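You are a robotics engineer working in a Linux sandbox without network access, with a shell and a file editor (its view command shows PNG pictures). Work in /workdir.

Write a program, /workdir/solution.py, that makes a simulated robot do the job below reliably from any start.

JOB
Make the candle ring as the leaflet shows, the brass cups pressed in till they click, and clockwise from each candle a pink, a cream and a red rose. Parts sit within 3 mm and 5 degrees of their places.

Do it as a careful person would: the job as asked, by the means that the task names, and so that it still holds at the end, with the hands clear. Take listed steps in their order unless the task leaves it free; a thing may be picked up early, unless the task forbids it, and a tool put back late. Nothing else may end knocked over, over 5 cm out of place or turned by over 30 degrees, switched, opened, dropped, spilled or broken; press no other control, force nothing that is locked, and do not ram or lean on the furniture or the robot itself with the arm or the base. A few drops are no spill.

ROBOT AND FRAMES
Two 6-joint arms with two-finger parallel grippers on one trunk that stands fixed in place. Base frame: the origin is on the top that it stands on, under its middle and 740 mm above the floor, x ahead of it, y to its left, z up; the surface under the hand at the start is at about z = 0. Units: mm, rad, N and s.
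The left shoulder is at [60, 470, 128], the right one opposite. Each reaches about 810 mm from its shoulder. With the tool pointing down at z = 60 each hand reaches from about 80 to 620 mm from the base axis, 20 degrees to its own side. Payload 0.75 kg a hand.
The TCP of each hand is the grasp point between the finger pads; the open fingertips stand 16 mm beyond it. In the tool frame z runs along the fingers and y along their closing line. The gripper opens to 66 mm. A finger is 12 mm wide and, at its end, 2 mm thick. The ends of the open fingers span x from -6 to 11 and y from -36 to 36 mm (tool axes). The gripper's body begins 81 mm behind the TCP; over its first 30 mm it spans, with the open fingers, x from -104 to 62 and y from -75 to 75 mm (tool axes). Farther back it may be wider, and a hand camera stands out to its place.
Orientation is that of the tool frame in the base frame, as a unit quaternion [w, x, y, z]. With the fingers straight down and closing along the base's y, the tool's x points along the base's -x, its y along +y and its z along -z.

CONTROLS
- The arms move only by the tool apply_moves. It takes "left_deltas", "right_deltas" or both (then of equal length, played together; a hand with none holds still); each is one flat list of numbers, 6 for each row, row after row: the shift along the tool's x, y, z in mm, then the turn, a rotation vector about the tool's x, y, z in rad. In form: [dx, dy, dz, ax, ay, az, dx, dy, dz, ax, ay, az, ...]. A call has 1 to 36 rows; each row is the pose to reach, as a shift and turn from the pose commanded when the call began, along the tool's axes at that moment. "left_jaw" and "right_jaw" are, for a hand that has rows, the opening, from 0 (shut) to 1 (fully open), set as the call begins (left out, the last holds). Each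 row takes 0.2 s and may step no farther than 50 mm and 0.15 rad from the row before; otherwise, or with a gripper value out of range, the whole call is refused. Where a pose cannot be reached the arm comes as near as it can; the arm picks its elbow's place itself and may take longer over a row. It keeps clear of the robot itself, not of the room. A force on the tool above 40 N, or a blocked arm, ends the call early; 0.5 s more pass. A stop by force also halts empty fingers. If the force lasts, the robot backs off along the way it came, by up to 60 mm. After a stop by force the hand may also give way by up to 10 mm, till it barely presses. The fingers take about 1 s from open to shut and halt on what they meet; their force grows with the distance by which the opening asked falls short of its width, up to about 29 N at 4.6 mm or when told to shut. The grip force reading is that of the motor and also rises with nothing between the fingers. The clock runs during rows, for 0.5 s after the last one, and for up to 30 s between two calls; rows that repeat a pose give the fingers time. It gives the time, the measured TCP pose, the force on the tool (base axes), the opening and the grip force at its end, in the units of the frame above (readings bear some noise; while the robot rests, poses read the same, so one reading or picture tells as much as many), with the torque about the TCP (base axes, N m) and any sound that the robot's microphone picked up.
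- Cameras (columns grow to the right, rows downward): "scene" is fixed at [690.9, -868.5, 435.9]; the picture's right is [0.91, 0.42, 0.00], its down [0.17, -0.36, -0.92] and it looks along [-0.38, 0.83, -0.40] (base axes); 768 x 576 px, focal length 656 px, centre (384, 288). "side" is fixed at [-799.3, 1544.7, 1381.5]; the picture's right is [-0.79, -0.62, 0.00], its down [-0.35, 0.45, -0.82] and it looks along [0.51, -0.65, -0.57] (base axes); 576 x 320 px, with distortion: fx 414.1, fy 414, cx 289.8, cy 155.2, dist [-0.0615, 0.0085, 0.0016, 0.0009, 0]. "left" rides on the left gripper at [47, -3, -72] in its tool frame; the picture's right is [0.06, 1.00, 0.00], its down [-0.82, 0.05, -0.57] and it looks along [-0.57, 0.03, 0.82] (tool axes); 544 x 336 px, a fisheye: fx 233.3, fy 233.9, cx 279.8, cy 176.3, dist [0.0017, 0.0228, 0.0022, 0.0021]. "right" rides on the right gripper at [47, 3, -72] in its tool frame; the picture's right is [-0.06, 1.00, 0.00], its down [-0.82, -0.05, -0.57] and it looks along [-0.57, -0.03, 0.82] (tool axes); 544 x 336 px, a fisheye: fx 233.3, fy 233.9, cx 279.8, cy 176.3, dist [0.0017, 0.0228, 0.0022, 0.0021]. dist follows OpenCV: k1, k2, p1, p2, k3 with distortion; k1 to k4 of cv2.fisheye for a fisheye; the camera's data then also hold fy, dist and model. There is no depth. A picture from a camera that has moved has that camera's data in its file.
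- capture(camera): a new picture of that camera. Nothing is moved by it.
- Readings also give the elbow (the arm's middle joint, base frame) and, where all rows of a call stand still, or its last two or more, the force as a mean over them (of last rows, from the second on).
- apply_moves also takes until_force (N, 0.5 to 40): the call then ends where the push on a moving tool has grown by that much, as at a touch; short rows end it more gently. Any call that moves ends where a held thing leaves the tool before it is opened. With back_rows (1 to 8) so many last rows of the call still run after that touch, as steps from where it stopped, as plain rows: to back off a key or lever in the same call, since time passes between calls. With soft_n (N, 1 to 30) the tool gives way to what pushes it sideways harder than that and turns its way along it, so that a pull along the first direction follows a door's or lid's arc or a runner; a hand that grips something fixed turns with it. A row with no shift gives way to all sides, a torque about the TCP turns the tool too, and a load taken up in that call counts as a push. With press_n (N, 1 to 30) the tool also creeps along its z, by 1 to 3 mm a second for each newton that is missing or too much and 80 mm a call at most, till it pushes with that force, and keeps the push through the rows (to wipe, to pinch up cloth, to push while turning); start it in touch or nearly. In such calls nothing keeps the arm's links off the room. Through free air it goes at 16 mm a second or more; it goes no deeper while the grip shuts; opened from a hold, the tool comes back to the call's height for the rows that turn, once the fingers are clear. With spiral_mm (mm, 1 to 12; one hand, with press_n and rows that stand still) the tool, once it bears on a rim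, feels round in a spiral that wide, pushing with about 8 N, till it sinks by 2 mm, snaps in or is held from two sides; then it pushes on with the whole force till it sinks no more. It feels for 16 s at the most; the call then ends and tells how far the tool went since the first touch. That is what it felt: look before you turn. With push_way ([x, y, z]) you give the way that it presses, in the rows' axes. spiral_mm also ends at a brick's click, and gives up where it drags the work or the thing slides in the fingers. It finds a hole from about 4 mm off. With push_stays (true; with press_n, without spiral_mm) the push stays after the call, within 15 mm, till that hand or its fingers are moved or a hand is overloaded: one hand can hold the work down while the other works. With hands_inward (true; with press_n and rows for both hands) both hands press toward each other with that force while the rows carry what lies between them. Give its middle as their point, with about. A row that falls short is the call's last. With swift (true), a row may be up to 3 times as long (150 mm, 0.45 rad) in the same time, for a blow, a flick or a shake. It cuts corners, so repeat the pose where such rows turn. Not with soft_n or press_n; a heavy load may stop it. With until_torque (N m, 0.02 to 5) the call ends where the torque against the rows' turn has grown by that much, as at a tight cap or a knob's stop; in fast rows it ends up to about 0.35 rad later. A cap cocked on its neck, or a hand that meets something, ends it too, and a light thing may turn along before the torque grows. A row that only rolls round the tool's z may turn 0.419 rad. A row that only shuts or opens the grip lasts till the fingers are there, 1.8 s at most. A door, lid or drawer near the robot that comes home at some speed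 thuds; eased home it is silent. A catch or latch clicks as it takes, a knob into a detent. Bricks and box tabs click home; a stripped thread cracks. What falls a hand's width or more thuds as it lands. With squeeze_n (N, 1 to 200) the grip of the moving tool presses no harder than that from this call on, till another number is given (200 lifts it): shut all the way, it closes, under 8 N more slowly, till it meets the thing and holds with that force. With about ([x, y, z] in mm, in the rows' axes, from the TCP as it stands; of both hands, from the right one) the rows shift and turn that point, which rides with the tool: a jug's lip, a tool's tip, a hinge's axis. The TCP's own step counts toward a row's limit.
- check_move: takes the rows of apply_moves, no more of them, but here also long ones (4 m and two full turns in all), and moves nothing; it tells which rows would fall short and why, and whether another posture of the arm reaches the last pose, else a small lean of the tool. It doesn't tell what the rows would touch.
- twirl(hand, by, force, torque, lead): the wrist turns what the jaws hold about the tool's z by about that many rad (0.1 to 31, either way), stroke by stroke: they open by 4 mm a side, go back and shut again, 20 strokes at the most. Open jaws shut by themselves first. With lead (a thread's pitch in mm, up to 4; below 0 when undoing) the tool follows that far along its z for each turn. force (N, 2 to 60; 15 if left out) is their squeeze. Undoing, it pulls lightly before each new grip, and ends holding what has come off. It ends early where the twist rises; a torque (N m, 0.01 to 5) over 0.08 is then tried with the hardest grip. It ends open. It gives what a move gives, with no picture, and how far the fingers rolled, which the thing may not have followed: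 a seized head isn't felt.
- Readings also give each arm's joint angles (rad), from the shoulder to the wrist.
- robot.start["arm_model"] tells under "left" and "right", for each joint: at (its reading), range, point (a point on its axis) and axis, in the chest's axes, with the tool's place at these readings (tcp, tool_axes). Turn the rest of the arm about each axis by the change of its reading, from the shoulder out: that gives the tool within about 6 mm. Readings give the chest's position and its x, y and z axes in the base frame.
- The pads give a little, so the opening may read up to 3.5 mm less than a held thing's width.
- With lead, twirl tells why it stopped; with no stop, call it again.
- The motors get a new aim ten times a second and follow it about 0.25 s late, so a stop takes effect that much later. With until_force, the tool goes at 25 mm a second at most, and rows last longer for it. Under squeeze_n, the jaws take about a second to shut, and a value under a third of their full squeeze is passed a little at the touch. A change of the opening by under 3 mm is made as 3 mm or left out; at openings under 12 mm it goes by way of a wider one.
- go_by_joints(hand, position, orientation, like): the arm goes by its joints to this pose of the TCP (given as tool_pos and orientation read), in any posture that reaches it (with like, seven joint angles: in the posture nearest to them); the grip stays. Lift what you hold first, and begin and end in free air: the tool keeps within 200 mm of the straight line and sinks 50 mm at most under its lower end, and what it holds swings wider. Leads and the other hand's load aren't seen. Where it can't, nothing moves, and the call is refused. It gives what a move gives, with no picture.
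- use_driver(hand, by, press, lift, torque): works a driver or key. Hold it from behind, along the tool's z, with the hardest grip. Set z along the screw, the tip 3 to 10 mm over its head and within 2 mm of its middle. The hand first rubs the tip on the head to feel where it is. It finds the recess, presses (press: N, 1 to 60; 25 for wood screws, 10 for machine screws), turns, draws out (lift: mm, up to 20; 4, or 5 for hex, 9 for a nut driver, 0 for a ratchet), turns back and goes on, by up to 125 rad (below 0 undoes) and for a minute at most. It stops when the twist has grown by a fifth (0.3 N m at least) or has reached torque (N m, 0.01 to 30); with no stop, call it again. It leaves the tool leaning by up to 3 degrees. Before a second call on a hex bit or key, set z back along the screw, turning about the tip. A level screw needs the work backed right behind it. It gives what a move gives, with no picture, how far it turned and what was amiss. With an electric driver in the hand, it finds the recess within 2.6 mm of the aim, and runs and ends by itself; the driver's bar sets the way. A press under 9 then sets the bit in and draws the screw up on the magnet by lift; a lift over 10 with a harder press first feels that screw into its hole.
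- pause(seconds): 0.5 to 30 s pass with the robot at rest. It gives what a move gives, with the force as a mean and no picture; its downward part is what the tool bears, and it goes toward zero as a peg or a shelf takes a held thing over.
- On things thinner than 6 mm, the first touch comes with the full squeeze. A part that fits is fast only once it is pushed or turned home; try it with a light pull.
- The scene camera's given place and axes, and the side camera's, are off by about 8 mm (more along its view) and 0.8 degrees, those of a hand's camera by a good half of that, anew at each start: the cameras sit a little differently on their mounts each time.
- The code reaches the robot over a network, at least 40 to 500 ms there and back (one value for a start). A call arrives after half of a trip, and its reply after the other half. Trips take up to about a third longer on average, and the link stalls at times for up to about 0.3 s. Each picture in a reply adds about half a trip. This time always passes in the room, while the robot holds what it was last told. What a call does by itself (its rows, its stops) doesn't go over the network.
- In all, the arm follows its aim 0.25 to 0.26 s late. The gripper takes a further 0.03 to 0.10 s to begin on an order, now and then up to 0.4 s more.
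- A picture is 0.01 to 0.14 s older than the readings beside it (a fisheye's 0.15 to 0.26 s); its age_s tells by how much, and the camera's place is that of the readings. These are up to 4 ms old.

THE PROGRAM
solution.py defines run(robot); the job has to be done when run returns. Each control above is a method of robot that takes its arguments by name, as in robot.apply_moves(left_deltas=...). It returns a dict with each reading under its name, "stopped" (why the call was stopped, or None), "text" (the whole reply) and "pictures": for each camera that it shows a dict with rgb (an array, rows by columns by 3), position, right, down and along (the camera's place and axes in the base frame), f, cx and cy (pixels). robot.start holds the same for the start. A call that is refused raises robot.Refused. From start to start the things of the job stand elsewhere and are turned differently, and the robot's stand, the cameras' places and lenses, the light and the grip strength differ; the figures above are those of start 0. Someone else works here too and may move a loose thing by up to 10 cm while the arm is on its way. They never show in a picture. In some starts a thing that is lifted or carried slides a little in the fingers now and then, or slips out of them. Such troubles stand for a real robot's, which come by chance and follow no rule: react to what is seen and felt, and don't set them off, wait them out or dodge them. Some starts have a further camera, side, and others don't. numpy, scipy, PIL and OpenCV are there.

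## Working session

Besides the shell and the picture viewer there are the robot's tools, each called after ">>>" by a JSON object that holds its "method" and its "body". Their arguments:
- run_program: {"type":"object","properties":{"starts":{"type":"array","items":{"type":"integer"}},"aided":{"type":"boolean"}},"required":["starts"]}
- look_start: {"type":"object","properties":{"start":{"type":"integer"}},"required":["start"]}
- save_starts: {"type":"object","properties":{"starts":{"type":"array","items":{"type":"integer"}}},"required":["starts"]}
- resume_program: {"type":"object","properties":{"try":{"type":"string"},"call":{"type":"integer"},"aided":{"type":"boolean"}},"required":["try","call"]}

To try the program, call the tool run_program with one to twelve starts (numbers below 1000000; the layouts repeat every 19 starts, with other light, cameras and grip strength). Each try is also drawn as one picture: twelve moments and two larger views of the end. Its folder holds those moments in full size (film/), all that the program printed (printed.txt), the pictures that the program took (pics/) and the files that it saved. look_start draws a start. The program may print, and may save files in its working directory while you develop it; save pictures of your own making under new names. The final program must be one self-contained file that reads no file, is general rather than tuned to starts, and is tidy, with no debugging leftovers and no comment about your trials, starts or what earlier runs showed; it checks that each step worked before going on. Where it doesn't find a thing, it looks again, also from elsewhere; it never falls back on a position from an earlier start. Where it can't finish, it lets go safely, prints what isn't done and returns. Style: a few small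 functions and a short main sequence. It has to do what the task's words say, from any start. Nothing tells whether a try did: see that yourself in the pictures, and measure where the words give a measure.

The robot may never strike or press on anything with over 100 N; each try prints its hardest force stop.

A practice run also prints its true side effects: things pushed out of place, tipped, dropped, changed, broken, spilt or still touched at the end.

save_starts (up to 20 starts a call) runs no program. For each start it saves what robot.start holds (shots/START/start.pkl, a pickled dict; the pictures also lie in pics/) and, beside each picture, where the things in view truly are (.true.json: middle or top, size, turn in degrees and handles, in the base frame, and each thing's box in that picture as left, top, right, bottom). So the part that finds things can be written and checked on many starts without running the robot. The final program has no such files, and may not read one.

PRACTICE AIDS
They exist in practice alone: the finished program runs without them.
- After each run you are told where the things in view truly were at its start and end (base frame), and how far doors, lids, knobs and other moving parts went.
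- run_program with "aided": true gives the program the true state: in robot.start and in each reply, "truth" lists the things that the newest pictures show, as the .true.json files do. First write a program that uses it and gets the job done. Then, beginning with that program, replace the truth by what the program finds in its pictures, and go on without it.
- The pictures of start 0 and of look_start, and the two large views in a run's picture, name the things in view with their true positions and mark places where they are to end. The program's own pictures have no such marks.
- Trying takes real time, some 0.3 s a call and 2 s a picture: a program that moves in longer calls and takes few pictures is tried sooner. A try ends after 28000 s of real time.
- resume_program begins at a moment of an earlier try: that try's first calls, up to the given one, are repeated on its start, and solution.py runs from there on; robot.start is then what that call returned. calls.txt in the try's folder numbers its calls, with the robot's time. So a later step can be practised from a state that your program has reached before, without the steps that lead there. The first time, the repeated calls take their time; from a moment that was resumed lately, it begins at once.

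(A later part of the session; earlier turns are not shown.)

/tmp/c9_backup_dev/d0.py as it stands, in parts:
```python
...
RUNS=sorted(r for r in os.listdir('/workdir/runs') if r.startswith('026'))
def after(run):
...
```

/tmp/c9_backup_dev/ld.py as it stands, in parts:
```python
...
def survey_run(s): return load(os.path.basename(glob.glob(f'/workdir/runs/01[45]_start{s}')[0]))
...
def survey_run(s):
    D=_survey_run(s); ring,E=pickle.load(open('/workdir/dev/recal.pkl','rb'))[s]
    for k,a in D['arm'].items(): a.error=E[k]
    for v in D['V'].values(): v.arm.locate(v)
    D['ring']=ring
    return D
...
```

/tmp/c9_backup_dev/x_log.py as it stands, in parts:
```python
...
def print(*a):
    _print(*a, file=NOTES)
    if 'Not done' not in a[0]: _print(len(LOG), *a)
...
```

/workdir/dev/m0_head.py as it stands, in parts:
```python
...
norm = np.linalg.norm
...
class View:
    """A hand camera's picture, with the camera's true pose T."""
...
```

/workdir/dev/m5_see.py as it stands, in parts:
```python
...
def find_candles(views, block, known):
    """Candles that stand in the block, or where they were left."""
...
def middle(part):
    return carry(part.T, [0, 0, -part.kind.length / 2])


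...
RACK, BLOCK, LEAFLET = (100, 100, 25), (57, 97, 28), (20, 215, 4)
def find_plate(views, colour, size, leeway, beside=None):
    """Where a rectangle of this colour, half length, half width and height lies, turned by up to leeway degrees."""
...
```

```bash
cd /workdir/dev; cat m6_bench.py
```

```text
# Keeping track of the table

# Survey poses of the left hand (x, y, z, turn, tilt); the right hand takes their mirror images.
VIEWPOINTS = [(300, 160, 260, -2.2, .3), (170, 50, 250, -1.9, -.2), (320, 40, 190, -1.2, .1), (400, 0, 200, -1.0, .45),
              (250, 110, 260, -1.2, .1), (330, 120, 230, -.7, -.1), (190, 90, 220, -.5, -.4), (200, 70, 220, .7, -.3),
              (450, 240, 190, .7, -.3), (480, 190, 200, 1.2, -.5), (210, 170, 200, .5, -.5), (220, 250, 190, -1.0, -.4),
              (260, 60, 200, -2.0, -.1), (180, 160, 190, -2.4, 0), (240, 450, 200, -1.8, -.4), (380, 440, 220, -1.8, -.4),
              (460, 420, 200, -1.5, -.4), (320, 410, 280, -2.7, -.5), (230, 480, 250, -1.7, -.6), (390, 420, 300, .8, -.1)]
ROBOT = [solid(spot(0, 0), 0, 200, 54)] + [solid(spot(58, y), 0, *size) for y in (470, -470) for size in ((170, 70), (86, 95, (25, 17)))]
TURNS = np.arange(24) * np.pi / 12


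class Bench:
    """The arms, and what is known of the things before them."""

    def __init__(self, robot):
        link = Link(robot)
        self.arms = left, right = Arm(link, "left"), Arm(link, "right")
        left.other, right.other = right, left
        self.ring, self.loose, self.placed, self.failures, self.misses = None, [], [], [], []
        self.furniture = [solid(spot(0, 0), 0, 125, 3000), solid(pose(rot(EY * .5), [500, 190, 0]), 0, 350, 0, (3, 300))]
        self.doubt = np.eye(2 * len(ERROR_SPREAD))
        self.random = np.random.default_rng(1)

    def seat(self, kind, hole):
        return Record(kind=kind, T=along(hole_at(self.ring, hole) + EZ * kind.seat, -EZ), score=1)

    def room(self, arm, floor=45, but=None, other_at=None):
        parts = self.loose + [self.seat(*step) for step in self.placed]
        solids = [solid(part.T, *size) for part in parts if part is not but for size in part.kind.bulk]
        if self.ring is not None:
            solids.append(solid(spot(*self.ring), 0, RING_TOP, 26, hollow=94))
        return Room([solid(spot(0, 0), -200, floor, 3000), *ROBOT, *self.furniture, *solids], arm.other, other_at)

    def go(self, arm, T, jaw=None):
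        self.room(arm, other_at=()).travel(arm, T, jaw)

    def park(self, arm):
        T = tool([290, 400 * SIDE[arm.side], 270])
        if norm(delta(arm.here(), T)[:3]) > 30:
            self.go(arm, T)

    def look_at(self, arm, p, way, slant, distance=150, other_at=()):
        """A picture of the point from a free place, at about this slant from the vertical, along or against the way."""
        room, options = self.room(arm, other_at=other_at), []
        for turn, zenith, far in product(TURNS, slant + np.array([0, -.2, .15, -.45]), distance + np.array([0, 40, 90])):
            sight = heading(turn) * np.sin(zenith) - EZ * np.cos(zenith)
            T = tool(p - sight * far, turn, zenith - .35) @ pose(np.eye(3), -arm.mount[:3, 3])
            free = min(room.distance(p - sight * np.arange(45, far, 15)[:, None]).min(), 12)
            worth = 2 * free + 20 * abs(heading(turn) @ way) - 25 * abs(zenith - slant) - far / 12 + self.random.random()
            options.append(Record(poses=[T], gap=66, worth=worth - norm(T[:3, 3] - shoulder(arm.side)) / 100, enough=25))
        best = room.choose(arm, options)
        if best.room < 8:
            raise Trouble("no place to look from")
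        self.go(arm, best.poses[0], jaw=66)
        return arm.look()

    def survey(self, shake=0):
        """Look at the whole table with both hands, and find everything on it."""
        views = []
        for arm in self.arms:
            self.park(arm.other)
            s, room = SIDE[arm.side], self.room(arm, 125, other_at=())
            for x, y, z, turn, tilt in VIEWPOINTS + self.random.normal(size=(len(VIEWPOINTS), 5)) * [12, 12, 0, .15, .05] * shake:
                T = tool([x, y * s, z], turn * s, tilt)
                if room.choose(arm, [Record(poses=[T], gap=66, worth=0, enough=20)]).room > 8:
                    room.travel(arm, T, jaw=66)
                    views.append(arm.look())
            self.park(arm)
            balance(arm, views)
        if not (self.fit_ring(views, *find_empty_ring(views)) if self.ring is None else self.track_ring(views)):
            raise Trouble("the ring is not to be seen")
        self.take_stock(views)

    def take_stock(self, views):
        rack = solid(find_plate(views, "white", RACK, 45), 0, RACK[2], 0, RACK[:2])
        block, leaflet = find_plate(views, "wood", BLOCK, 90), find_plate(views, "white", LEAFLET, 45, Room([rack]))
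        self.furniture = [rack, solid(block, 0, BLOCK[2], 0, BLOCK[:2]), solid(spot(leaflet[0, 3] + 395, 0), 0, 900, 0, (200, 2000)),
                          solid(leaflet @ motion([-21, 0, 0, 0, .52, 0]) @ spot(50, 0), 0, 330, 0, (53, 215))]
        taken = [middle(self.seat(*step)) for step in self.placed]
        found, self.loose = find_parts(views, *TABLE, block, self.loose), []
        for part in found:
            missing = 3 - sum(kind is part.kind for kind in [*(kind for kind, _ in self.placed), *(part.kind for part in self.loose)])
            if all(norm(middle(part) - p) > 28 for p in taken) and part.score > (.3 if missing > 0 else .8):
                self.loose.append(part)
        note("loose", *[f"{part.kind.name} {middle(part).round()} {part.score:.2f};" for part in self.loose])

    def misses_at(self, part):
        return sum(norm(middle(part) - p) < 25 for p in self.misses)

    def kinds_at(self, hole):
        return [kind for kind, k in self.placed if k == hole]

    def landmark(self, view, p, hole):
        """Where the picture shows this hole, by its rim or its cup."""
        if norm(view.T[:3, 3] - p) > 340 or unit(view.T[:3, 3] - p)[2] < .45:
            return None
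        if not self.kinds_at(hole):
            return rim_centre(view, p)
        if CUP in self.kinds_at(hole):
            brass = turned((-28, 13.5), (-26.5, 13.6), (-15 * (COLLAR in self.kinds_at(hole)), 13.1))
            T, agree, _ = fit_outline([view], [piece("brass", brass)], along(p, -EZ), [5, 5, .01, .001, .001, .001], (5, 3, 2, 1.5))
            return T[:3, 3] if agree > .45 else None

    def search_ring(self, views):
        """The ring's rough pose, from the pattern of its holes and of the parts in them."""
        points = grid(self.ring, 250, 2, RING_TOP)
        moss, light = vote(views, ["green", "light"], points)
        kernel = annulus(5, 7) - np.pad(annulus(0, 3.5), 4)
        empty, dark = np.maximum(cv2.filter2D(moss, -1, kernel), 0), ramp(cv2.filter2D(light, -1, kernel), -.3, .1)
        images = [empty * (1 - dark if hole % 4 else dark) for hole in range(12)]
        for kind, hole in self.placed:
            if kind.spike:
                images[hole] = cv2.filter2D(vote(views, [kind.colour], points + EZ * (kind.seat + 22))[0], -1, annulus(0, 6))
        best = (0, self.ring)
        for turn in self.ring[2] + np.arange(-105, 105) * .03:
            steps = np.round(hole_at([0, 0, turn], np.arange(12)) / 2).astype(int)
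            score = sum(np.roll(image, (y, -x), (0, 1)) for image, (x, y, _) in zip(images, steps)) - .1 * abs(turn - self.ring[2])
            best = max(best, (score.max(), np.r_[points.reshape(-1, 3)[score.argmax(), :2], turn]), key=lambda found: found[0])
        return best[1]

    def fit_ring(self, views, ring, marks, least=2):
        """Take over the ring's pose and the arms' errors that suit the marks, if enough of them agree."""
        if len(marks) < least:
            return False
        ring, errors, doubt, misses = adjust(self.arms, self.doubt, ring, marks)
        note("   ring", least, "".join("%x" % hole for _, hole, _ in marks[:16]), self.ring is not None and (ring - self.ring) * [1, 1, 100], "miss", misses[:16].round(1))
        if np.mean(misses < 2) < .6 or len({hole for (_, hole, _), miss in zip(marks, misses) if miss < 2}) < least:
            return False
        self.ring, self.doubt = ring, doubt
        self.arms[0].error, self.arms[1].error = errors
        for view in views:
            view.arm.locate(view)
        return True

    def marks(self, views, ring):
        return [(view, hole, p) for view in views for hole in range(12) if (p := self.landmark(view, hole_at(ring, hole), hole)) is not None]

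    def track_ring(self, views, hole=None):
        """Follow the ring, which lies loose; tells whether two of its holes, or the one that matters, were seen."""
        marks = self.marks(views, self.ring)
        return (self.fit_ring(views, self.ring, marks, 2 - any(k == hole for _, k, _ in marks))
                or self.fit_ring(views, ring := self.search_ring(views), self.marks(views, ring), 3))

    def overview(self, arm):
        """Two pictures of the whole ring, which is found anew in them."""
        views = [self.look_at(arm, np.r_[self.ring[:2], RING_TOP], way, .3, 230) for way in (EX, EY)]
        if not self.track_ring(views):
            raise Trouble("the ring is not to be seen")
        return views
```

```bash
cd /workdir/dev; cat m7_work.py m8_main.py
```

```text
# Picking and placing

SLANTS = (.3, .45, .6, .8)
HOVER = 55


def grip_pose(hold, slant, pad, roll=0.0, twist=0.0):
    """The tool in a part's frame: slanting from the part's axis toward its x, the camera on the tip's side unless twisted."""
    return pose(rot(EZ * roll) @ rot(-EY * slant) @ rot(EZ * twist), -EZ * hold) @ pose(np.eye(3), [-2.5, 0, -pad])


def axis_frame(T, up=EZ):
    return along(T[:3, 3], T[:3, 2], up)


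def holding(held, frame):
    """The tool's pose that puts the held part at this frame, with the hand on the side of its x."""
    return frame @ inv(axis_frame(held.T, -EZ))


def slant_of(held):
    return np.arctan2(held.T[0, 2], held.T[2, 2])


def show_pose(arm):
    s = SIDE[arm.side]
    return holding(arm.held, along([220, 23 * s, 205], heading(-2.1 * s)))


def leanings(T, pivot, axis):
    """The pose, and the same tipped about an axis through the pivot."""
    for angle in (0, .3, -.3, .6, -.6):
        yield pose(rot(axis * angle), pivot) @ shifted(T, -pivot)


def over_hole(held, p, turn, height, ahead=0, shift=0, lean=0):
    """The tool's pose that holds the part this high over p, ahead toward the hand, shifted and leaning along the closing line."""
    across = heading(turn + np.pi / 2)
    return holding(held, along(p + EZ * height + heading(turn) * ahead + across * shift, -EZ - across * lean, heading(turn)))


def plan_placing(bench, arm, held, hole):
    kind, p, options = held.kind, hole_at(bench.ring, hole), []
    for turn, spare in product(TURNS, (7, 4)):
        T, edge = over_hole(held, p, turn, kind.release), over_hole(held, p, turn, kind.entry, *kind.way_in[0][1:])
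        options.append(Record(poses=[T, drawn_back(T, 30), drawn_back(T, 65), edge, over_hole(held, p, turn, kind.entry + HOVER)],
                              turn=turn, gap=2 * (kind.radius + spare), enough=spare + 3,
                              worth=heading(turn) @ unit(shoulder(arm.side) - p) + bench.random.random()))
    return bench.room(arm, 0).choose(arm, options)


def ease_of_placing(bench, arm, kind, hole):
    """For each slant of the grip, how well the arm can set the part in: 0 at best, under -5 if it had better not."""
    plans = {slant: plan_placing(bench, arm, Record(kind=kind, T=inv(grip_pose(kind.hold, slant, kind.pads[0]))), hole) for slant in SLANTS}
    doubt = 4 * bench.failures.count((arm, kind, hole))
    return {slant: min(plan.room - 9, 0) - plan.strain - 10 * abs(slant - .6) - doubt for slant, plan in plans.items()}


def plan_grasp(bench, arm, part, ease, near=None):
    """The best grip on a loose part, given the ease of placing it; near is a tool pose to keep close to."""
    kind, frame, options = part.kind, axis_frame(part.T), []
    slants = SLANTS + ((1.0, 1.2, 1.4, 1.57, 1.75, 1.95) if kind.stem else ())
    for slant, roll, flip, skew in product(slants, TURNS, (0, 1), kind.skews):
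        T = frame @ grip_pose(0, slant, 0, roll, np.pi * flip + skew)
        tilt, aside = np.arccos(np.clip(-T[2, 2], -1, 1)), skew != 0 or flip and not kind.stem
        worth = max(ease[slant] if slant in SLANTS and not flip else max(ease.values()) - 3, -9 - 4 * (slant < 1.1))
        worth -= 4 * tilt + 4 * T[2, 1] ** 2 + flip + 3 * aside + 2 * abs(skew) + (0 if near is None else 3 * norm(delta(near, T)[3:]))
        worth += (.5 + 2 * bench.misses_at(part)) * bench.random.random()
        for pad, spare in product(kind.pads, (9, 6, 3.5)) if tilt < 1.1 else ():
            T, gap = frame @ grip_pose(kind.hold, slant, pad, roll, np.pi * flip + skew), 2 * (kind.radius + spare)
            if carry(T, [(x, y * gap / 2, 16) for x in (-2, 7) for y in (-1, 1)])[:, 2].min() > -1:
                poses = [T, drawn_back(T, 25), drawn_back(T, 65), shifted(T, EZ * 35), shifted(T, EZ * 85)]
                options.append(Record(poses=poses, part=part, gap=gap, aside=aside, worth=worth - .4 * (pad - kind.pads[0]), enough=spare))
    return bench.room(arm, -4, part).choose(arm, options)


def has_hold(arm, kind):
    return -9 < arm.gap() - 2 * kind.radius < 4


def pick(bench, kind, ease):
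    """Take up the part of this kind that is easiest to get at; returns the plan that was carried out."""
    plans = [plan_grasp(bench, arm, part, ease[arm]) for part in bench.loose if part.kind is kind for arm in bench.arms]
    plans = [plan for plan in plans if plan.room > -6]
    if not plans:
        raise Trouble(f"no {kind.name} is in sight and reach")
    plan = max(plans, key=lambda plan: plan.merit + 20 * min(plan.part.score, .9) - 8 * bench.misses_at(plan.part))
    arm, part, across = plan.arm, plan.part, plan.poses[0][:3, 1]
    needed = min(.35 * part.score, .45) * arm.trust ** .5 * .7 ** bench.misses_at(part)
    bench.misses.append(middle(part))
    bench.park(arm.other)
    side = bench.look_at(arm, middle(part), across, .7)
    bench.go(arm, plan.poses[2], jaw=plan.gap)
    found = fit_part([side, arm.look()], kind, leanings(part.T, middle(part), across) if kind.spike else [part.T], kind.play)
    note("  pick", arm.side, middle(part), "room %.1f gap %.0f" % (plan.room, plan.gap), "shown", found.shown, "change", delta(part.T, found.T), "needed %.2f" % needed, "aside", plan.aside)
    part.T = found.T
    if found.shown.mean() < needed or found.shown[1] < needed / 3:
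        raise Trouble(f"a {kind.name} is not where it was")
    if (plan := plan_grasp(bench, arm, part, ease[arm], plan.poses[0])).room < -6:
        raise Trouble(f"a {kind.name} is out of reach")
    take(bench, arm, part, plan)
    bench.misses.pop()
    return plan


def take(bench, arm, part, plan):
    T, close, far, lifted, high = plan.poses
    bench.go(arm, far, jaw=plan.gap)
    for stop in (close, T):
        arm.line(stop, step=12)
        arm.settle(stop, within=1.0 if plan.room < 6 else 1.6)
    note("    at", delta(T, arm.here()), "room %.1f gap %.0f" % (plan.room, plan.gap))
    if norm(delta(T, arm.here())[:3]) < 6:
        arm.grip(0, squeeze_n=part.kind.squeeze)
    note("    gap", arm.gap())
    if not has_hold(arm, part.kind):
        raise Trouble(f"the fingers missed a {part.kind.name}")
    arm.held = Record(kind=part.kind, T=inv(arm.here()) @ part.T, views=[])
    arm.held.T[1, 3] -= middle(arm.held)[1]
    bench.loose.remove(part)
    arm.line(lifted, step=8)
    arm.line(high)


def measure(arm, views, leeway=np.inf):
    """Find how the held part sits in the fingers; tells whether it was clearly seen, as in its earlier pictures and within leeway."""
    held, kind, hand, spread = arm.held, arm.held.kind, views[0].tool, [6, 6, 6, .2, .2, .1]
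    if not has_hold(arm, kind):
        raise Trouble(f"a {kind.name} has left the fingers")
    T = hand @ held.T
    slid = [T @ pose(np.eye(3), EZ * far) for far in (9, 18, 27) if far < kind.length / 3]
    found = fit_part(views, kind, [*leanings(T, hand[:3, 3], hand[:3, 1]), *slid], spread)
    note("    measure", found.agree, "change", delta(T, found.T), "held", (inv(hand) @ found.T)[:3, 3], "%.2f" % slant_of(held))
    least = max(found.agree.mean() - .2, .35)
    if held.views:
        for view, place in held.views:
            view.T = hand @ place
        found = fit_part(views + [view for view, _ in held.views], kind, [T], spread)
        note("    joint", found.agree, "change", delta(T, found.T))
    if clear := found.agree[:2].mean() > least and found.agree.min() > .15 and norm(delta(T, found.T)[:3]) < leeway:
        held.T = inv(hand) @ found.T
    return clear


def show(bench, arm):
    """Hold the part up before both cameras."""
    bench.go(arm, show_pose(arm))
    side = bench.look_at(arm.other, carry(arm.here(), arm.held.T[:3, 3]), arm.here()[:3, 1], 1.2, 140)
    views, arm.held.views = [arm.look(), side], []
    if measure(arm, views):
        arm.held.views = [(view, inv(views[0].tool) @ view.T) for view in views]
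    return bool(arm.held.views)


def hand_over(giver, taker, T, part, squeeze, width, opening):
    """The taker moves in to the pose T and grips the part; if it has it, the giver lets go and backs off."""
    taker.line(T, step=15)
    taker.settle(T, within=1.5)
    before, gap = taker.gap(), taker.grip(0, squeeze_n=squeeze)
    note("    hand_over", taker.side, gap)
    if max(2, width - 9) < gap < width + 4:
        giver.held, taker.held = None, Record(kind=part.kind, T=inv(taker.here()) @ part.T, views=[])
    free = taker if giver.held else giver
    free.grip(opening if free is giver else before)
    free.back_off(50)
    return free is giver


def regrip(bench, arm, slant):
    """Change the grip to this slant, while the other hand holds the part by its lower end."""
    kind, other = arm.held.kind, arm.other
    arm.line(show_pose(arm))
    part, width = Record(kind=kind, T=axis_frame(arm.here() @ arm.held.T)), 2 * kind.bulk[-1][2]
    vise = part.T @ grip_pose(-kind.stem, 2.37, 7, -SIDE[arm.side] * np.pi / 2)
    bench.go(other, drawn_back(vise, 40), jaw=width + 16)
    if not hand_over(arm, other, vise, part, 15, width, 2 * kind.radius + 21):
        return
    grip = grip_pose(kind.hold, slant, kind.pads[0])
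    for _ in range(2):
        bench.go(arm, drawn_back(part.T @ grip, 50))
        found = fit_part([arm.look()], kind, [part.T], [2, 2, 2, .06, .06, .01])
        note("    regrip", found.agree, delta(part.T, found.T))
        part.T = axis_frame(found.T)
        if hand_over(other, arm, part.T @ grip, part, kind.squeeze, 2 * kind.radius, width + 24):
            return
    raise Trouble(f"the grip on a {kind.name} could not be changed")


def grip_suits(held):
    """Whether the part sits squarely in the fingers, and so that they stay clear of the ring."""
    kind = held.kind
    x, _, z = carry(inv(axis_frame(held.T, -EZ)), [2.5, 0, kind.pads[0]])
    return .2 < slant_of(held) < .95 and abs(held.T[1, 2]) < .2 and abs(x) < 8 and -z > kind.hold - 2 - kind.length / 7


def press(arm, T):
    """Push the held cup home, harder and harder till it clicks."""
    for force in (8, 13, 18, 23, 28, 33):
        clicked = arm.link.clicks
        arm.push_down(T, arm.held.T[:3, 3], force)
        note("    press", force, delta(T @ arm.held.T, arm.here() @ arm.held.T), arm.link.last[arm.side + "_ft_force"], arm.link.clicks)
        if clicked:
            break
    arm.follow([arm.joints()])
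    return arm.link.clicks > 0


def lies_at(views, kind, T, within):
    """Whether the pictures show the part at the pose T; a candle has to hide the inside of its cup."""
    if kind is CANDLE and vote(views, ["brass"], carry(T, turned((-21, 4)))).mean() > .25:
        return False
    found = fit_part(views, kind, [T], [4, 4, 4 if kind is not CANDLE else 2, .08, .08, .3])
    off = middle(found) - middle(Record(kind=kind, T=T))
    note("    offset", found.shown, off, found.T[:2, 2])
    return found.shown.max() > (.22 if kind is COLLAR else .38) and norm(off) < within


def insert(bench, arm, hole, plan, nudge):
    """Set the held part into its hole under the other hand's camera; tells whether it went in."""
    held, kind, other, p = arm.held, arm.held.kind, arm.other, hole_at(bench.ring, hole)

    def above(*station):
        return over_hole(held, hole_at(bench.ring, hole) + nudge, plan.turn, *station)

    def watch():
        return bench.look_at(other, p + EZ * (kind.entry - kind.spike + HOVER / 2), plan.poses[0][:3, 1], .85, other_at=plan.poses)

    if not (in_sight := bench.track_ring([watch()], hole)):
        bench.overview(other)
        watch()
    if norm(hole_at(bench.ring, hole) - p) > 8:
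        return False
    bench.go(arm, above(kind.entry + HOVER))
    views = [arm.look(), other.look()]
    if bench.track_ring(views, hole) < in_sight or norm(hole_at(bench.ring, hole) - p) > 10:
        return False
    if not (measure(arm, views, 6 if kind is CANDLE else np.inf) and grip_suits(held)):
        return False
    first, *way_in = [above(kind.entry + height, *aside) for height, *aside in kind.way_in]
    if not within_limits(*map(arm.joints_for, [first, above(kind.release), above(kind.entry + HOVER)])):
        return False
    arm.line(first, step=12)
    arm.settle(first, carry(held.T, EZ * kind.spike), .6)
    arm.link.clicks, held.views = 0, []
    for stops, slack in ((way_in, 5.5), ([above(kind.release)], 12 if kind is CUP else 8)):
        arm.line(*stops, step=3)
        lag = (arm.here() @ held.T - stops[-1] @ held.T)[:3, 3]
        note("    lag", lag)
        if lag[2] > slack:
            break
    else:
        if press(arm, above(0)) if kind is CUP else lies_at([arm.look(), other.look()], kind, above(kind.release) @ held.T, 6):
            arm.grip(plan.gap)
            arm.held = None
            arm.back_off(60)
            return True
    arm.line(above(kind.entry + HOVER), step=8)
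    return False


def lay_aside(bench, arm):
    """Leave the held part on a free spot of the table that both arms reach."""
    bench.park(arm.other)
    kind, options, spots = arm.held.kind, [], lattice((90, -400, 15), (520, 400, 15), 20).reshape(-1, 3)
    worths = np.minimum(bench.room(arm, -200).distance(spots), 75) + 8 * bench.random.random(len(spots))
    worths -= cdist(spots, [shoulder(side) for side in SIDE]).max(1) / 6
    for k, turn, pitch in product(np.argsort(-worths)[:60], TURNS, kind.rests):
        T = spot(0, 0, turn) @ motion([0, 0, 0, 0, pitch, 0]) @ spot(0, 0, np.pi) @ pose(np.eye(3), EZ * (kind.length - kind.spike) / 2)
        T = holding(arm.held, shifted(T, spots[k] - EZ * (13.5 + min(carry(T, p.points)[..., 2].min() for p in kind.pieces))))
        options.append(Record(poses=[T, shifted(T, EZ * 75), drawn_back(T, 65)], gap=2 * kind.radius + 18, enough=10,
                              worth=worths[k] - 40 * abs(pitch - kind.rests[0]) - norm(ik(arm.side, T)[3::2])))
    plan = bench.room(arm, -4).choose(arm, options)
    if plan.room < -5:
        raise Trouble(f"there is no place for a {kind.name}")
    bench.go(arm, plan.poses[1])
    arm.line(plan.poses[0], step=12)
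    arm.settle(plan.poses[0], within=2, upright=1)
    arm.grip(plan.gap)
    bench.loose.append(Record(kind=kind, T=arm.here() @ arm.held.T, score=1))
    note("  put down", middle(bench.loose[-1]))
    arm.held = None
    arm.line(plan.poses[2])


def check_seat(bench, arm, kind, hole, views):
    """Strike a part off that neither these pictures nor two closer ones show in its seat."""
    if not lies_at(views, kind, bench.seat(kind, hole).T, 6):
        bench.park(arm.other)
        views = [bench.look_at(arm, middle(bench.seat(kind, hole)), way, .6) for way in (EX, EY)]
        bench.track_ring(views, hole)
        if not lies_at(views, kind, bench.seat(kind, hole).T, 7):
            bench.placed.remove((kind, hole))
            bench.loose.append(bench.seat(kind, hole))
            raise Trouble(f"a {kind.name} does not sit in its place")


def install(bench, kind, hole):
    """Fetch a part and set it in, or else lay it where either arm can take it anew; tells whether it is in."""
    ease = {arm: ease_of_placing(bench, arm, kind, hole) for arm in bench.arms}
    note("  ease", *[np.array([*e.values()]) for e in ease.values()])
    grasp = pick(bench, kind, ease)
    arm, regrips = grasp.arm, 0
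    suited = max(ease[arm].values()) > min(-5, max(ease[arm.other].values()) - 3)
    for attempt in range(7 if suited and not grasp.aside else 0):
        if (kind.spike or kind.stem and attempt) and not show(bench, arm):
            continue
        plan = plan_placing(bench, arm, arm.held, hole)
        if not grip_suits(arm.held) or plan.room < (0 if kind.stem and not regrips else -4):
            if not kind.stem or regrips > 1:
                break
            regrip(bench, arm, max(ease[arm], key=ease[arm].get))
            regrips += 1
        elif insert(bench, arm, hole, plan, bench.random.normal(size=3) * [.4, .4, 0] * max(attempt - regrips - 1, 0)):
            bench.placed.append((kind, hole))
            views = [arm.look(), arm.other.look()]
            bench.track_ring(views, hole)
            if kind is not CUP:
                check_seat(bench, arm, kind, hole, views)
            return True
    bench.failures.append((arm, kind, None if grasp.aside else hole))
    lay_aside(bench, arm)
    return False


# The job

def clear_hands(bench):
    """Draw an empty hand away, and leave on the table what a hand still holds."""
    for arm in sorted(bench.arms, key=lambda arm: bool(arm.held)):
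        if arm.held and arm.gap() > 2:
            arm.line(shifted(arm.here(), EZ * np.clip(150 - arm.here()[2, 3], 0, 60)))
            lay_aside(bench, arm)
        elif arm.gap() < 62:
            arm.held = None
            arm.grip(min(arm.gap() + 14, 66))
            arm.back_off(50)
        bench.park(arm)


def check_ring(bench):
    """Look over the roses and candles of the finished ring with both hands."""
    views = []
    for arm in bench.arms:
        bench.park(arm.other)
        views += bench.overview(arm)
    for kind, hole in STEPS[6:]:
        note(kind.name, hole)
        check_seat(bench, arm, kind, hole, best_views(views, middle(bench.seat(kind, hole)), 4))


def steps_left(bench):
    return [step for step in STEPS if step not in bench.placed]


def make_ring(bench, again):
    clear_hands(bench)
    bench.survey(shake=again)
    for kind, hole in steps_left(bench):
        if not any(install(bench, kind, hole) for _ in range(3)):
            raise Trouble(f"a {kind.name} could not be set in")
    check_ring(bench)


def succeeds(action, *arguments):
    try:
        action(*arguments)
        return True
    except (Trouble, ValueError, cv2.error) as trouble:
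        print("Trouble:", trouble)
        if not isinstance(trouble, Trouble): note(traceback.format_exc())
        return False


def run(robot):
    bench = Bench(robot)
    for arm in bench.arms:
        arm.sync()
    setbacks = []
    while setbacks.count(len(bench.placed)) < 6 and not succeeds(make_ring, bench, bool(setbacks)):
        setbacks.append(len(bench.placed))
    any(succeeds(clear_hands, bench) for _ in range(3))
    for kind, hole in steps_left(bench):
        print(f"Not done: the {kind.name} in hole {hole}")
```

```bash
cd /workdir/dev; cat tl.py; echo ------; cat d0.py; echo ------; cat b4.py; echo -----; cat mk.sh; echo -----; cat x_log.py; echo ------; cat x_drop.py; echo -----; cat ed.py; ls /workdir /workdir/runs 2>/dev/null | head -80; df -h /workdir | tail -1; free -m; nproc
```

```text
# offline bench from a tidy run (pictures only)
from ld import *
def tidy(run):
    s=int(run.split('start')[1]); start=pickle.load(open(f'/workdir/shots/{s}/start.pkl','rb'))
    b=Bench(Record(start=start)); A={a.side:a for a in b.arms}; V={}
    for f in sorted(glob.glob(f'/workdir/runs/{run}/pics/*.png'),key=lambda f:int(os.path.basename(f).split('_')[0])):
        n,side=os.path.basename(f)[:-4].split('_'); n=int(n)
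        if n==0: continue
        pic=json.load(open(f[:-3]+'json')); pic['rgb']=cv2.imread(f)[...,::-1].copy()
        v=View(pic); v.arm=a=A[side]; v.gap=66; v.q=ik(side,v.read@inv(a.mount)); v.load=gravity_load(side,v.q); a.locate(v); V[n]=v; v.i=n
    keys=list(V); k=next(i for i in range(25,60) if V[keys[i]].arm.side=='left'); first=[V[n] for n in keys[:min(k,40)]]
    for a in b.arms: balance(a,first)
    b.fit_ring(first,*find_empty_ring(first))
    for v in V.values(): v.arm.locate(v)
    return b,V,first
------
from ld import *
import time
RUNS=sorted(r for r in os.listdir('/workdir/runs') if r.startswith('026'))
def after(run):
    D=load(run); views=[v for v in D['V'].values() if v.tag=='after']
    for k,a in D['arm'].items(): a.error=D['end']['arms'][k]['error']
    for v in views: v.arm.locate(v)
    T={}
    for e in D['log']:
        if e['tag']=='after':
            for t in e['reply'].get('truth') or []: T[(t['name'],*t['centre'])]=t
    T=list(T.values()); off=np.r_[D['end']['ring'][:2]-[t for t in T if 'ring' in t['name']][0]['centre'][:2],0]
    for t in T: t['p']=t['centre']+off
    return D,views,T
if __name__=='__main__':
    ims=[];lab=[]
    for run in RUNS:
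        D,views,T=after(run)
        print(run,[(t['name'][:6],t['centre'],t['tilt']) for t in T if t['name'] in('candle','leaf collar')])
        print('    found',[(n,carry(M,[0,0,-8]).round(),M[2,2].round(1),round(s,2)) for n,M,s in D['end']['loose'] if 'rose' not in n])
        for t in T:
            if t['name']=='candle' and t['centre'][2]!=61:
                for v in best_views(views,t['p'],2):
                    u=v.pixels(t['p']).astype(int); ims.append(np.pad(v.rgb,((200,200),(200,200),(0,0)))[u[1]+130:u[1]+270,u[0]+130:u[0]+270]); lab.append(f"{run[-2:]} z{t['centre'][2]:.0f}")
    sheet(ims,'/tmp/a.png',10,lab)
------
from d0 import *
import ld,functools; ld.note=lambda *a:None
View.maps=functools.lru_cache(100)(View.maps)
for run in RUNS[int(sys.argv[1])::2]:
    D,views,T=after(run); P=[t for t in T if t['name']=='candle']; t0=time.time()
    F=list(find_fallen_candles(views,Room(ROBOT+D['end']['furniture'][2:]))); got=set(); print(run,'%.0f s'%(time.time()-t0))
    for f in sorted(F,key=lambda f:-np.median(f.shown)):
        k=min(range(3),key=lambda k:norm(P[k]['p']-middle(f))); t=P[k]; e=norm(t['p']-middle(f))
        if e<20 and k in got: continue
        if e<20: got.add(k)
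        print('   ','TRUE ' if e<20 else 'false','%.2f %.2f'%(np.median(f.shown),f.score),'along %.0f'%((middle(f)-t['p'])@f.T[:3,2]) if e<20 else '',middle(f).round(),'tilt %.0f/%.0f'%(np.degrees(np.arccos(-f.T[2,2])),t['tilt']))
    for k in set(range(3))-got: print('    MISSED',P[k]['centre'],P[k]['tilt'])
-----
cd /workdir/dev; cat m0_head.py m1_arm.py m2_ring.py m3_fit.py m3z_kinds.py m4_room.py m5_see.py m6_bench.py m7_work.py m8_main.py x_log.py $1 > ../solution.py; python -m pyflakes ../solution.py 2>/dev/null; python -c "compile(open('../solution.py').read(),'s','exec')"
-----


import pickle, time as _t, copy, traceback
LOG, SNAPS, TAG, BENCH = [], {}, [None], []
T0 = _t.time()
NOTES = open('notes.txt', 'w', buffering=1); _print = print
def note(*a): _print(len(LOG), *a, file=NOTES)
def print(*a):
    _print(*a, file=NOTES)
    if 'Not done' not in a[0]: _print(len(LOG), *a)
_call = Link.call
def _logged(self, name, **kw):
    r = _call(self, name, **kw)
    LOG.append(dict(name=name, args=kw, reply=dict(r), tag=TAG[0]))
    if name == 'capture': LOG[-1]['reply']['pictures'] = {k: dict(p, rgb=None) for k, p in r['pictures'].items()}
    if r.get('stopped'): note('STOP', TAG[0], r['stopped'])
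    s = [l for l in r['text'].split('\n') if 'sound' in l or 'heard' in l or 'out of reach' in l]
    if s: note('SOUND', str(s)[:200])
    return r
Link.call = _logged
_look = Arm.look
def _logged_look(self):
    v = _look(self)
    LOG[-1]['error'] = self.error.copy(); LOG[-1]['gap'] = v.gap; LOG[-1]['held'] = self.held and (self.held.kind.name, self.held.T.copy())
    return v
Arm.look = _logged_look
_init = Bench.__init__
def _logged_init(self, robot):
    _init(self, robot); BENCH.append(self)
Bench.__init__ = _logged_init
KINDS = {k.name: k for k in (CUP, COLLAR, CANDLE, RED, CREAM, PINK)}
def state(b):
    return copy.deepcopy(dict(ring=b.ring, doubt=b.doubt, furniture=b.furniture, loose=[(p.kind.name, p.T, p.score) for p in b.loose], placed=[(k.name, h) for k, h in b.placed],
                arms={a.side: {k: v for k, v in vars(a).items() if k not in ('link', 'other', 'held', 'fingers')} for a in b.arms}))
_install = install
def install(bench, kind, hole):
    TAG[0] = '%s %d' % (kind.name, hole); SNAPS[len(LOG)] = state(bench)
    note('==', TAG[0], 't=%.0f cpu=%.0f wall=%.0f' % (bench.arms[0].link.last['time'], _t.process_time(), _t.time() - T0), bench.ring)
    return _install(bench, kind, hole)
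def restore(robot, run, n):
    D = pickle.load(open('/workdir/runs/%s/log.pkl' % run, 'rb')); S = D['snaps'][n]
    b = Bench(Record(start=D['start'])); link = b.arms[0].link; link.robot, link.last = robot, robot.start
    if 'time' not in link.last: link.call('pause', seconds=.5)
    b.ring, b.doubt, b.furniture = S['ring'], S['doubt'], S['furniture']
    b.loose = [Record(kind=KINDS[k], T=T, score=s) for k, T, s in S['loose']]; b.placed = [(KINDS[k], h) for k, h in S['placed']]
    for a in b.arms: vars(a).update(S['arms'][a.side]); a.fingers = D['arms'][a.side]['fingers']
    LOG[:] = D['log'][:n]; SNAPS.update({k: v for k, v in D['snaps'].items() if k < n}); robot.start = D['start']
    return b
_run = run
def run(robot):
    try:
        _run(robot)
    except Exception:
        traceback.print_exc(file=__import__('sys').stdout)
    finally:
        b = BENCH[0]; _print('placed', len(b.placed)); note('end t=%.0f' % b.arms[0].link.last['time'], len(b.placed), b.ring)
        pickle.dump(dict(log=LOG, start=dict(robot.start), snaps=SNAPS, end=state(b), arms={a.side: {k: v for k, v in vars(a).items() if k not in ('link', 'other', 'held')} for a in b.arms}), open('log.pkl', 'wb'))
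np.set_printoptions(precision=2, suppress=True, linewidth=200)
------

def _run(robot):
    bench = Bench(robot); rng = np.random.default_rng(int(robot.start['pictures']['left']['rgb'].sum()))
    for arm in bench.arms: arm.sync()
    bench.survey()
    for kind in (CANDLE, CANDLE, CANDLE, COLLAR, CUP, COLLAR):
        try:
            TAG[0] = 'drop ' + kind.name
            plan = pick(bench, kind, {arm: {s: -10 * abs(s - .6) for s in SLANTS} for arm in bench.arms}); arm = plan.arm
            mode = rng.choice(3) if kind is CANDLE else 2
            if mode == 0: arm.line(shifted(plan.poses[0], EZ * rng.uniform(40, 85) + rng.normal(size=3) * [4, 4, 0]))
            else:
                p = np.r_[bench.ring[:2], 0] + heading(np.array(rng.uniform(-2.6, -.8))) * rng.uniform(90, 200) + EZ * rng.uniform(110, 150)
                d = shoulder(arm.side) - p
                bench.go(arm, holding(arm.held, along(p, -EZ + rng.normal(size=3) * .12, d)))
            note('DROP', kind.name, mode, arm.here()[:3, 3])
            arm.held = None; arm.grip(60); arm.back_off(50); bench.park(arm)
        except Trouble as t:
            print('Trouble', t); succeeds(clear_hands, bench)
    TAG[0] = 'after'; succeeds(bench.survey, 1)
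-----
def sub(f,a,b,n=1):
    s=open('/workdir/dev/'+f).read(); assert s.count(a)>=1,(f,a); open('/workdir/dev/'+f,'w').write(s.replace(a,b) if n==0 else s.replace(a,b,n))
/workdir:
dev
pics
runs
shots
solution.py
start0
v

/workdir/runs:
002_start0
003_start0
003_start13
003_start9
004_start0
005_start0
005_start5
006_start0
007_start0
008_start0
009_start0
010_start0
011_start0
012_start0
013_start0
014_start1
014_start10
014_start12
014_start15
014_start16
014_start17
014_start18
014_start2
014_start3
014_start4
014_start5
014_start9
015_start0
015_start11
015_start13
015_start14
015_start6
015_start7
015_start8
016_start0
017_start0
018_start0
018_start1
019_start0
019_start1
020_start6
020_start7
021_start10
021_start11
021_start16
021_start17
021_start18
021_start2
021_start3
021_start4
021_start5
021_start9
022_start0
022_start1
022_start2
022_start3
023_start0
023_start1
023_start2
023_start3
024_start10
024_start11
024_start14
024_start16
024_start17
024_start3
024_start5
024_start9
025_start19
/dev/vda        252G  7.8G   74G  10% /
               total        used        free      shared  buff/cache   available
Mem:            3984         347        3661          13         200        3637
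Swap:              0           0           0
2
```

```bash
cd /workdir/dev; cat ld.py; ls /workdir/runs | tail -32; ls /workdir/runs/027_start51 /workdir/runs/027_start51/film; cat /workdir/runs/027_start51/printed.txt; cat /workdir/runs/027_start52/printed.txt; cat pr.py | head -40
```

```text
import pickle, sys, glob, os
sys.path.insert(0,'/workdir/dev')
from sheet import sheet
from plot import plots
for f in sorted(glob.glob('/workdir/dev/m[0-9]*_*.py')): exec(compile(open(f).read(),f,'exec'))
np.set_printoptions(precision=2, suppress=True, linewidth=170)
class FakeLink:
    def __init__(s,last): s.last=last
def load(run):
    D=pickle.load(open(f'/workdir/runs/{run}/log.pkl','rb'))
    link=FakeLink(D['start']); arms={}
    for s in SIDE:
        arms[s]=a=Arm.__new__(Arm); a.link=link; a.side=s; a.__dict__.update(D['arms'][s])
    D['arm']=arms; V={}; files=sorted([f for f in glob.glob(f'/workdir/runs/{run}/pics/*.png') if '/000_' not in f],key=lambda f:int(os.path.basename(f).split('_')[0]))
    for i,e in enumerate(D['log']):
        if e['name']=='capture' and e['args']['camera'] in SIDE:
            pic=e['reply']['pictures'][e['args']['camera']]
            if pic['rgb'] is None: pic['rgb']=cv2.imread(files[len(V)])[...,::-1].copy()
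            a=arms[e['args']['camera']]; link.call=lambda *x,**k: e['reply']
            a.error=e.get('error',a.error); v=a.look(); v.gap=e.get('gap',66); v.i=i; v.tag=e['tag']; V[i]=v
        elif 'time' in e['reply']: link.last=e['reply']
    D['V']=V
    return D
def aims(D,side):
    """(index, aim rows, reading) for each move of a side"""
    a=D['arm'][side]; a.link.last=D['start']; aim=a.reading(); out=[]
    for i,e in enumerate(D['log']):
        if e['name']=='go_by_joints' and e['args']['hand']==side:
            w,x,y,z=e['args']['orientation']; aim=pose(Rotation.from_quat([x,y,z,w]).as_matrix(),e['args']['position'])
        if e['name']=='apply_moves' and side+'_deltas' in e['args']:
            rows=[aim@motion(d) for d in np.reshape(e['args'][side+'_deltas'],(-1,6))]
            a.link.last=e['reply']; out.append((i,rows,a.reading())); aim=rows[-1]
            if e['reply']['stopped']: aim=a.reading()
    return out
exec(open('/workdir/dev/x_col.py').read())
import json
STARTS=[1,2,3,4,5,9,10,12,15,16,17,18]
def truth(s):
    T={}
    for f in glob.glob(f'/workdir/shots/{s%19}/pics/*.true.json'):
        for t in json.load(open(f))['things']: T[(t['name'],*t['centre'])]=t
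    return list(T.values())
STARTS=list(range(19))
def survey_run(s): return load(os.path.basename(glob.glob(f'/workdir/runs/01[45]_start{s}')[0]))
_survey_run=survey_run
def survey_run(s):
    D=_survey_run(s); ring,E=pickle.load(open('/workdir/dev/recal.pkl','rb'))[s]
    for k,a in D['arm'].items(): a.error=E[k]
    for v in D['V'].values(): v.arm.locate(v)
    D['ring']=ring
    return D
_survey_run2=survey_run
def survey_run(s):
    D=_survey_run2(s); D['views']=list(D['V'].values())
    for a in D['arm'].values(): balance(a,D['views'])
    T=truth(s); D['off']=np.r_[D['ring'][:2]-[t for t in T if 'ring' in t['name']][0]['centre'][:2],0]; D['truth']=T
    return D
024_start5
024_start9
025_start19
025_start20
025_start22
025_start27
025_start28
025_start30
025_start31
025_start35
025_start36
025_start37
026_start19
026_start20
026_start22
026_start27
026_start28
026_start30
026_start31
026_start35
026_start36
026_start37
027_start40
027_start42
027_start43
027_start44
027_start45
027_start48
027_start51
027_start52
027_start53
027_start54
/workdir/runs/027_start51:
calls.txt
film
film.png
pics
printed.txt
solution.py

/workdir/runs/027_start51/film:
00_0s.png
01_49s.png
02_86s.png
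03_147s.png
04_250s.png
05_401s.png
06_566s.png
07_797s.png
08_987s.png
09_1219s.png
10_1427s.png
11_1720s.png
Trouble: the right arm stopped: stopped in row 5 (right hand): the held thing left the tool; the commanded pose is now the measured one
Trouble: the left arm stopped: stopped in row 6 (left hand): the held thing left the tool; the commanded pose is now the measured one
Trouble: a cup is out of reach
Trouble: no cup is in sight and reach
Trouble: no cup is in sight and reach
Trouble: a cup is out of reach
Not done: the cup in hole 8
Not done: the collar in hole 0
Not done: the collar in hole 4
Not done: the collar in hole 8
Not done: the red rose in hole 3
Not done: the red rose in hole 7
Not done: the red rose in hole 11
Not done: the cream rose in hole 2
Not done: the cream rose in hole 6
Not done: the cream rose in hole 10
Not done: the pink rose in hole 1
Not done: the pink rose in hole 5
Not done: the pink rose in hole 9
Not done: the candle in hole 0
Not done: the candle in hole 4
Not done: the candle in hole 8
Trouble: a candle does not sit in its place
Trouble: no candle is in sight and reach
Trouble: no candle is in sight and reach
Trouble: no candle is in sight and reach
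Trouble: no candle is in sight and reach
Trouble: no candle is in sight and reach
Trouble: no candle is in sight and reach
Not done: the candle in hole 8
# compact view of a run's print-out: pr.py RUN [from to]
import sys,re
run=sys.argv[1]; lo,hi=(map(int,sys.argv[2:4]) if len(sys.argv)>3 else (0,1e9)); out=''
import os; n=0; f=f'/workdir/runs/{run}/notes.txt'
for l in open(f if os.path.exists(f) else f.replace('notes','printed')):
    w=l.split()
    if not w: continue
    if not w[0].isdigit():
        if lo<=n<=hi and 'Not done' not in l: out+='\n  !! '+l.strip()[:150]
        continue
    n=int(w[0])
    if not lo<=n<=hi: continue
    v=[[float(x) for x in g.split()] for g in re.findall(r'\[([-\d.\sinfe+]*)\]',l)]
    mag=lambda a:sum(x*x for x in a[:3])**.5
    k=w[1]
    if k=='==': out+=f'\n{n} '+l.split('==')[1].split('t=')[0].strip()+':'
    elif k=='pick': out+=f' pick {w[2][0]}({v[0][0]:.0f},{v[0][1]:.0f},{v[0][2]:.0f}) r{float(l.split("room")[1].split()[0]):.0f} s{min(v[1]):.1f}'
    elif k=='gap': out+=f' g{float(w[2]):.0f}'
    elif k=='measure': out+=f' M{min(v[0]):.1f}/{mag(v[1]):.0f}'
    elif k=='joint': out+=f'J{min(v[0]):.1f}/{mag(v[1]):.0f}'
    elif k=='hand_over': out+=f' H{w[2][0]}{float(w[3]):.0f}'
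    elif k=='lag': out+=f' L{v[0][2]:.0f}'
    elif k=='press': out+=f' P{w[2]}'
    elif k=='offset': out+=f' O{mag(v[1]):.0f}'+('?' if max(v[0])<.45 else '')
    elif k=='put': out+=f' DOWN({v[0][0]:.0f},{v[0][1]:.0f})'
    elif k=='travel': out+=f' T{float(w[-1]):.0f}'
    elif k=='settle': out+=' ~' if mag(v[0])>1.5 else ''
    elif k=='loose': out+=f'\n{n} survey: {l.count(";")} loose'
    elif k=='end': out+='\n'+l.strip()
    elif k=='STOP': out+=' STOP('+l.split(':')[1].strip()[:60]+')'
    elif k=='SOUND': out+=' ♪' if 'snap' in l else ' '+l.split("'")[1][:30]
    elif k=='ring' and v and len(v[0])==3 and mag(v[0])>4: out+=f' RING{mag(v[0]):.0f}'
    elif k=='check': out+=' C'
print(re.sub(r'( C)+',lambda m:' C%d'%(len(m[0])//2),out))
```

```bash
cd /workdir/dev; cat > b5.py <<'EOF'
from d0 import *
import ld,functools; ld.note=lambda *a:None
View.maps=functools.lru_cache(100)(View.maps)
def show(name,views,T):
    block=find_plate(views,'wood',BLOCK,90); P=[t for t in T if t['name']=='candle']; out=name+' '
    for f in find_candles(views,block,()):
        k=min(range(len(P)),key=lambda k:norm(P[k]['p']-middle(f))); e=norm(P[k]['p']-middle(f))
        out+=' | %s e%.0f med %.2f sc %.2f min %.2f'%('TRUE ' if e<12 else 'false',e,np.median(f.shown),f.score,f.shown.min())
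    print(out,flush=True)
if sys.argv[1]=='0':
    for s in range(19):
        D=survey_run(s)
        for t in D['truth']: t['p']=t['centre']+D['off']
        show('%2d'%s,D['views'],D['truth'])
else:
    for run in RUNS:
        D,views,T=after(run); show(run,views,T)
EOF
(python b5.py 0 > /tmp/o0.txt 2>&1 & python b5.py 1 > /tmp/o1.txt 2>&1; wait); cat /tmp/o0.txt /tmp/o1.txt
```

```text
 0  | TRUE  e1 med 0.70 sc 1.13 min 0.49 | TRUE  e1 med 0.71 sc 0.97 min 0.51 | TRUE  e1 med 0.76 sc 1.05 min 0.51
 1  | TRUE  e1 med 0.66 sc 1.14 min 0.46 | TRUE  e2 med 0.74 sc 1.08 min 0.39 | TRUE  e1 med 0.73 sc 1.01 min 0.33
 2  | TRUE  e1 med 0.74 sc 1.12 min 0.49 | TRUE  e1 med 0.64 sc 1.03 min 0.45 | TRUE  e2 med 0.69 sc 1.06 min 0.38
 3  | TRUE  e1 med 0.62 sc 1.03 min 0.46 | TRUE  e0 med 0.62 sc 0.91 min 0.43 | TRUE  e1 med 0.67 sc 1.04 min 0.34
 4  | TRUE  e0 med 0.67 sc 1.13 min 0.53 | TRUE  e0 med 0.75 sc 1.12 min 0.40 | TRUE  e0 med 0.71 sc 1.06 min 0.56
 5  | TRUE  e1 med 0.70 sc 1.10 min 0.49 | TRUE  e1 med 0.75 sc 1.05 min 0.62 | TRUE  e1 med 0.75 sc 1.03 min 0.50
 6  | TRUE  e0 med 0.70 sc 1.05 min 0.43 | TRUE  e0 med 0.65 sc 1.04 min 0.47 | TRUE  e0 med 0.69 sc 1.06 min 0.56
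 7  | TRUE  e3 med 0.62 sc 1.07 min 0.46 | TRUE  e3 med 0.74 sc 1.07 min 0.41 | TRUE  e3 med 0.67 sc 1.02 min 0.44
 8  | TRUE  e1 med 0.75 sc 1.11 min 0.41 | TRUE  e0 med 0.66 sc 1.05 min 0.46 | TRUE  e0 med 0.73 sc 1.11 min 0.58
 9  | TRUE  e0 med 0.66 sc 1.08 min 0.43 | TRUE  e0 med 0.75 sc 1.08 min 0.58 | TRUE  e0 med 0.74 sc 1.08 min 0.62
10  | TRUE  e1 med 0.69 sc 1.06 min 0.51 | TRUE  e1 med 0.64 sc 1.02 min 0.47 | TRUE  e2 med 0.73 sc 1.07 min 0.35
11  | TRUE  e3 med 0.68 sc 1.04 min 0.48 | TRUE  e5 med 0.67 sc 1.01 min 0.37 | TRUE  e6 med 0.83 sc 1.10 min 0.42
12  | TRUE  e1 med 0.68 sc 1.15 min 0.38 | TRUE  e2 med 0.67 sc 1.10 min 0.45 | TRUE  e1 med 0.72 sc 1.08 min 0.50
13  | TRUE  e1 med 0.64 sc 1.07 min 0.49 | TRUE  e1 med 0.74 sc 1.03 min 0.50 | TRUE  e2 med 0.75 sc 0.99 min 0.45
14  | TRUE  e1 med 0.67 sc 1.07 min 0.44 | TRUE  e1 med 0.70 sc 0.99 min 0.38 | TRUE  e1 med 0.70 sc 1.08 min 0.51
15  | TRUE  e3 med 0.67 sc 1.06 min 0.54 | TRUE  e4 med 0.72 sc 1.04 min 0.45 | TRUE  e4 med 0.69 sc 1.12 min 0.52
16  | TRUE  e1 med 0.63 sc 1.12 min 0.44 | TRUE  e0 med 0.67 sc 1.07 min 0.53 | TRUE  e0 med 0.67 sc 1.16 min 0.54
17  | TRUE  e1 med 0.66 sc 1.06 min 0.41 | TRUE  e1 med 0.61 sc 0.91 min 0.46 | TRUE  e1 med 0.69 sc 1.08 min 0.45
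18  | TRUE  e2 med 0.49 sc 1.11 min 0.07 | TRUE  e2 med 0.58 sc 0.94 min 0.24 | TRUE  e2 med 0.54 sc 0.70 min 0.24
026_start19  | false e96 med 0.03 sc 0.54 min 0.00
026_start20  | TRUE  e2 med 0.66 sc 0.93 min 0.55 | false e80 med 0.01 sc 0.43 min 0.00 | false e107 med 0.15 sc 0.44 min 0.00
026_start22  | TRUE  e1 med 0.74 sc 1.15 min 0.58 | TRUE  e0 med 0.67 sc 0.95 min 0.26
026_start27  | false e17 med 0.28 sc 0.72 min 0.13
026_start28  | false e205 med 0.11 sc 0.38 min 0.02
026_start30  | false e146 med 0.07 sc 0.69 min 0.01 | false e50 med 0.32 sc 0.89 min 0.14 | false e30 med 0.22 sc 0.67 min 0.03
026_start31  | false e22 med 0.29 sc 0.54 min 0.17
026_start35  | false e110 med 0.13 sc 0.43 min 0.01 | false e21 med 0.37 sc 0.57 min 0.06
026_start36  | false e113 med 0.11 sc 0.50 min 0.01 | false e24 med 0.63 sc 0.87 min 0.40
026_start37  | TRUE  e1 med 0.67 sc 1.04 min 0.54 | false e135 med 0.09 sc 0.36 min 0.03 | false e162 med 0.11 sc 0.42 min 0.02
```

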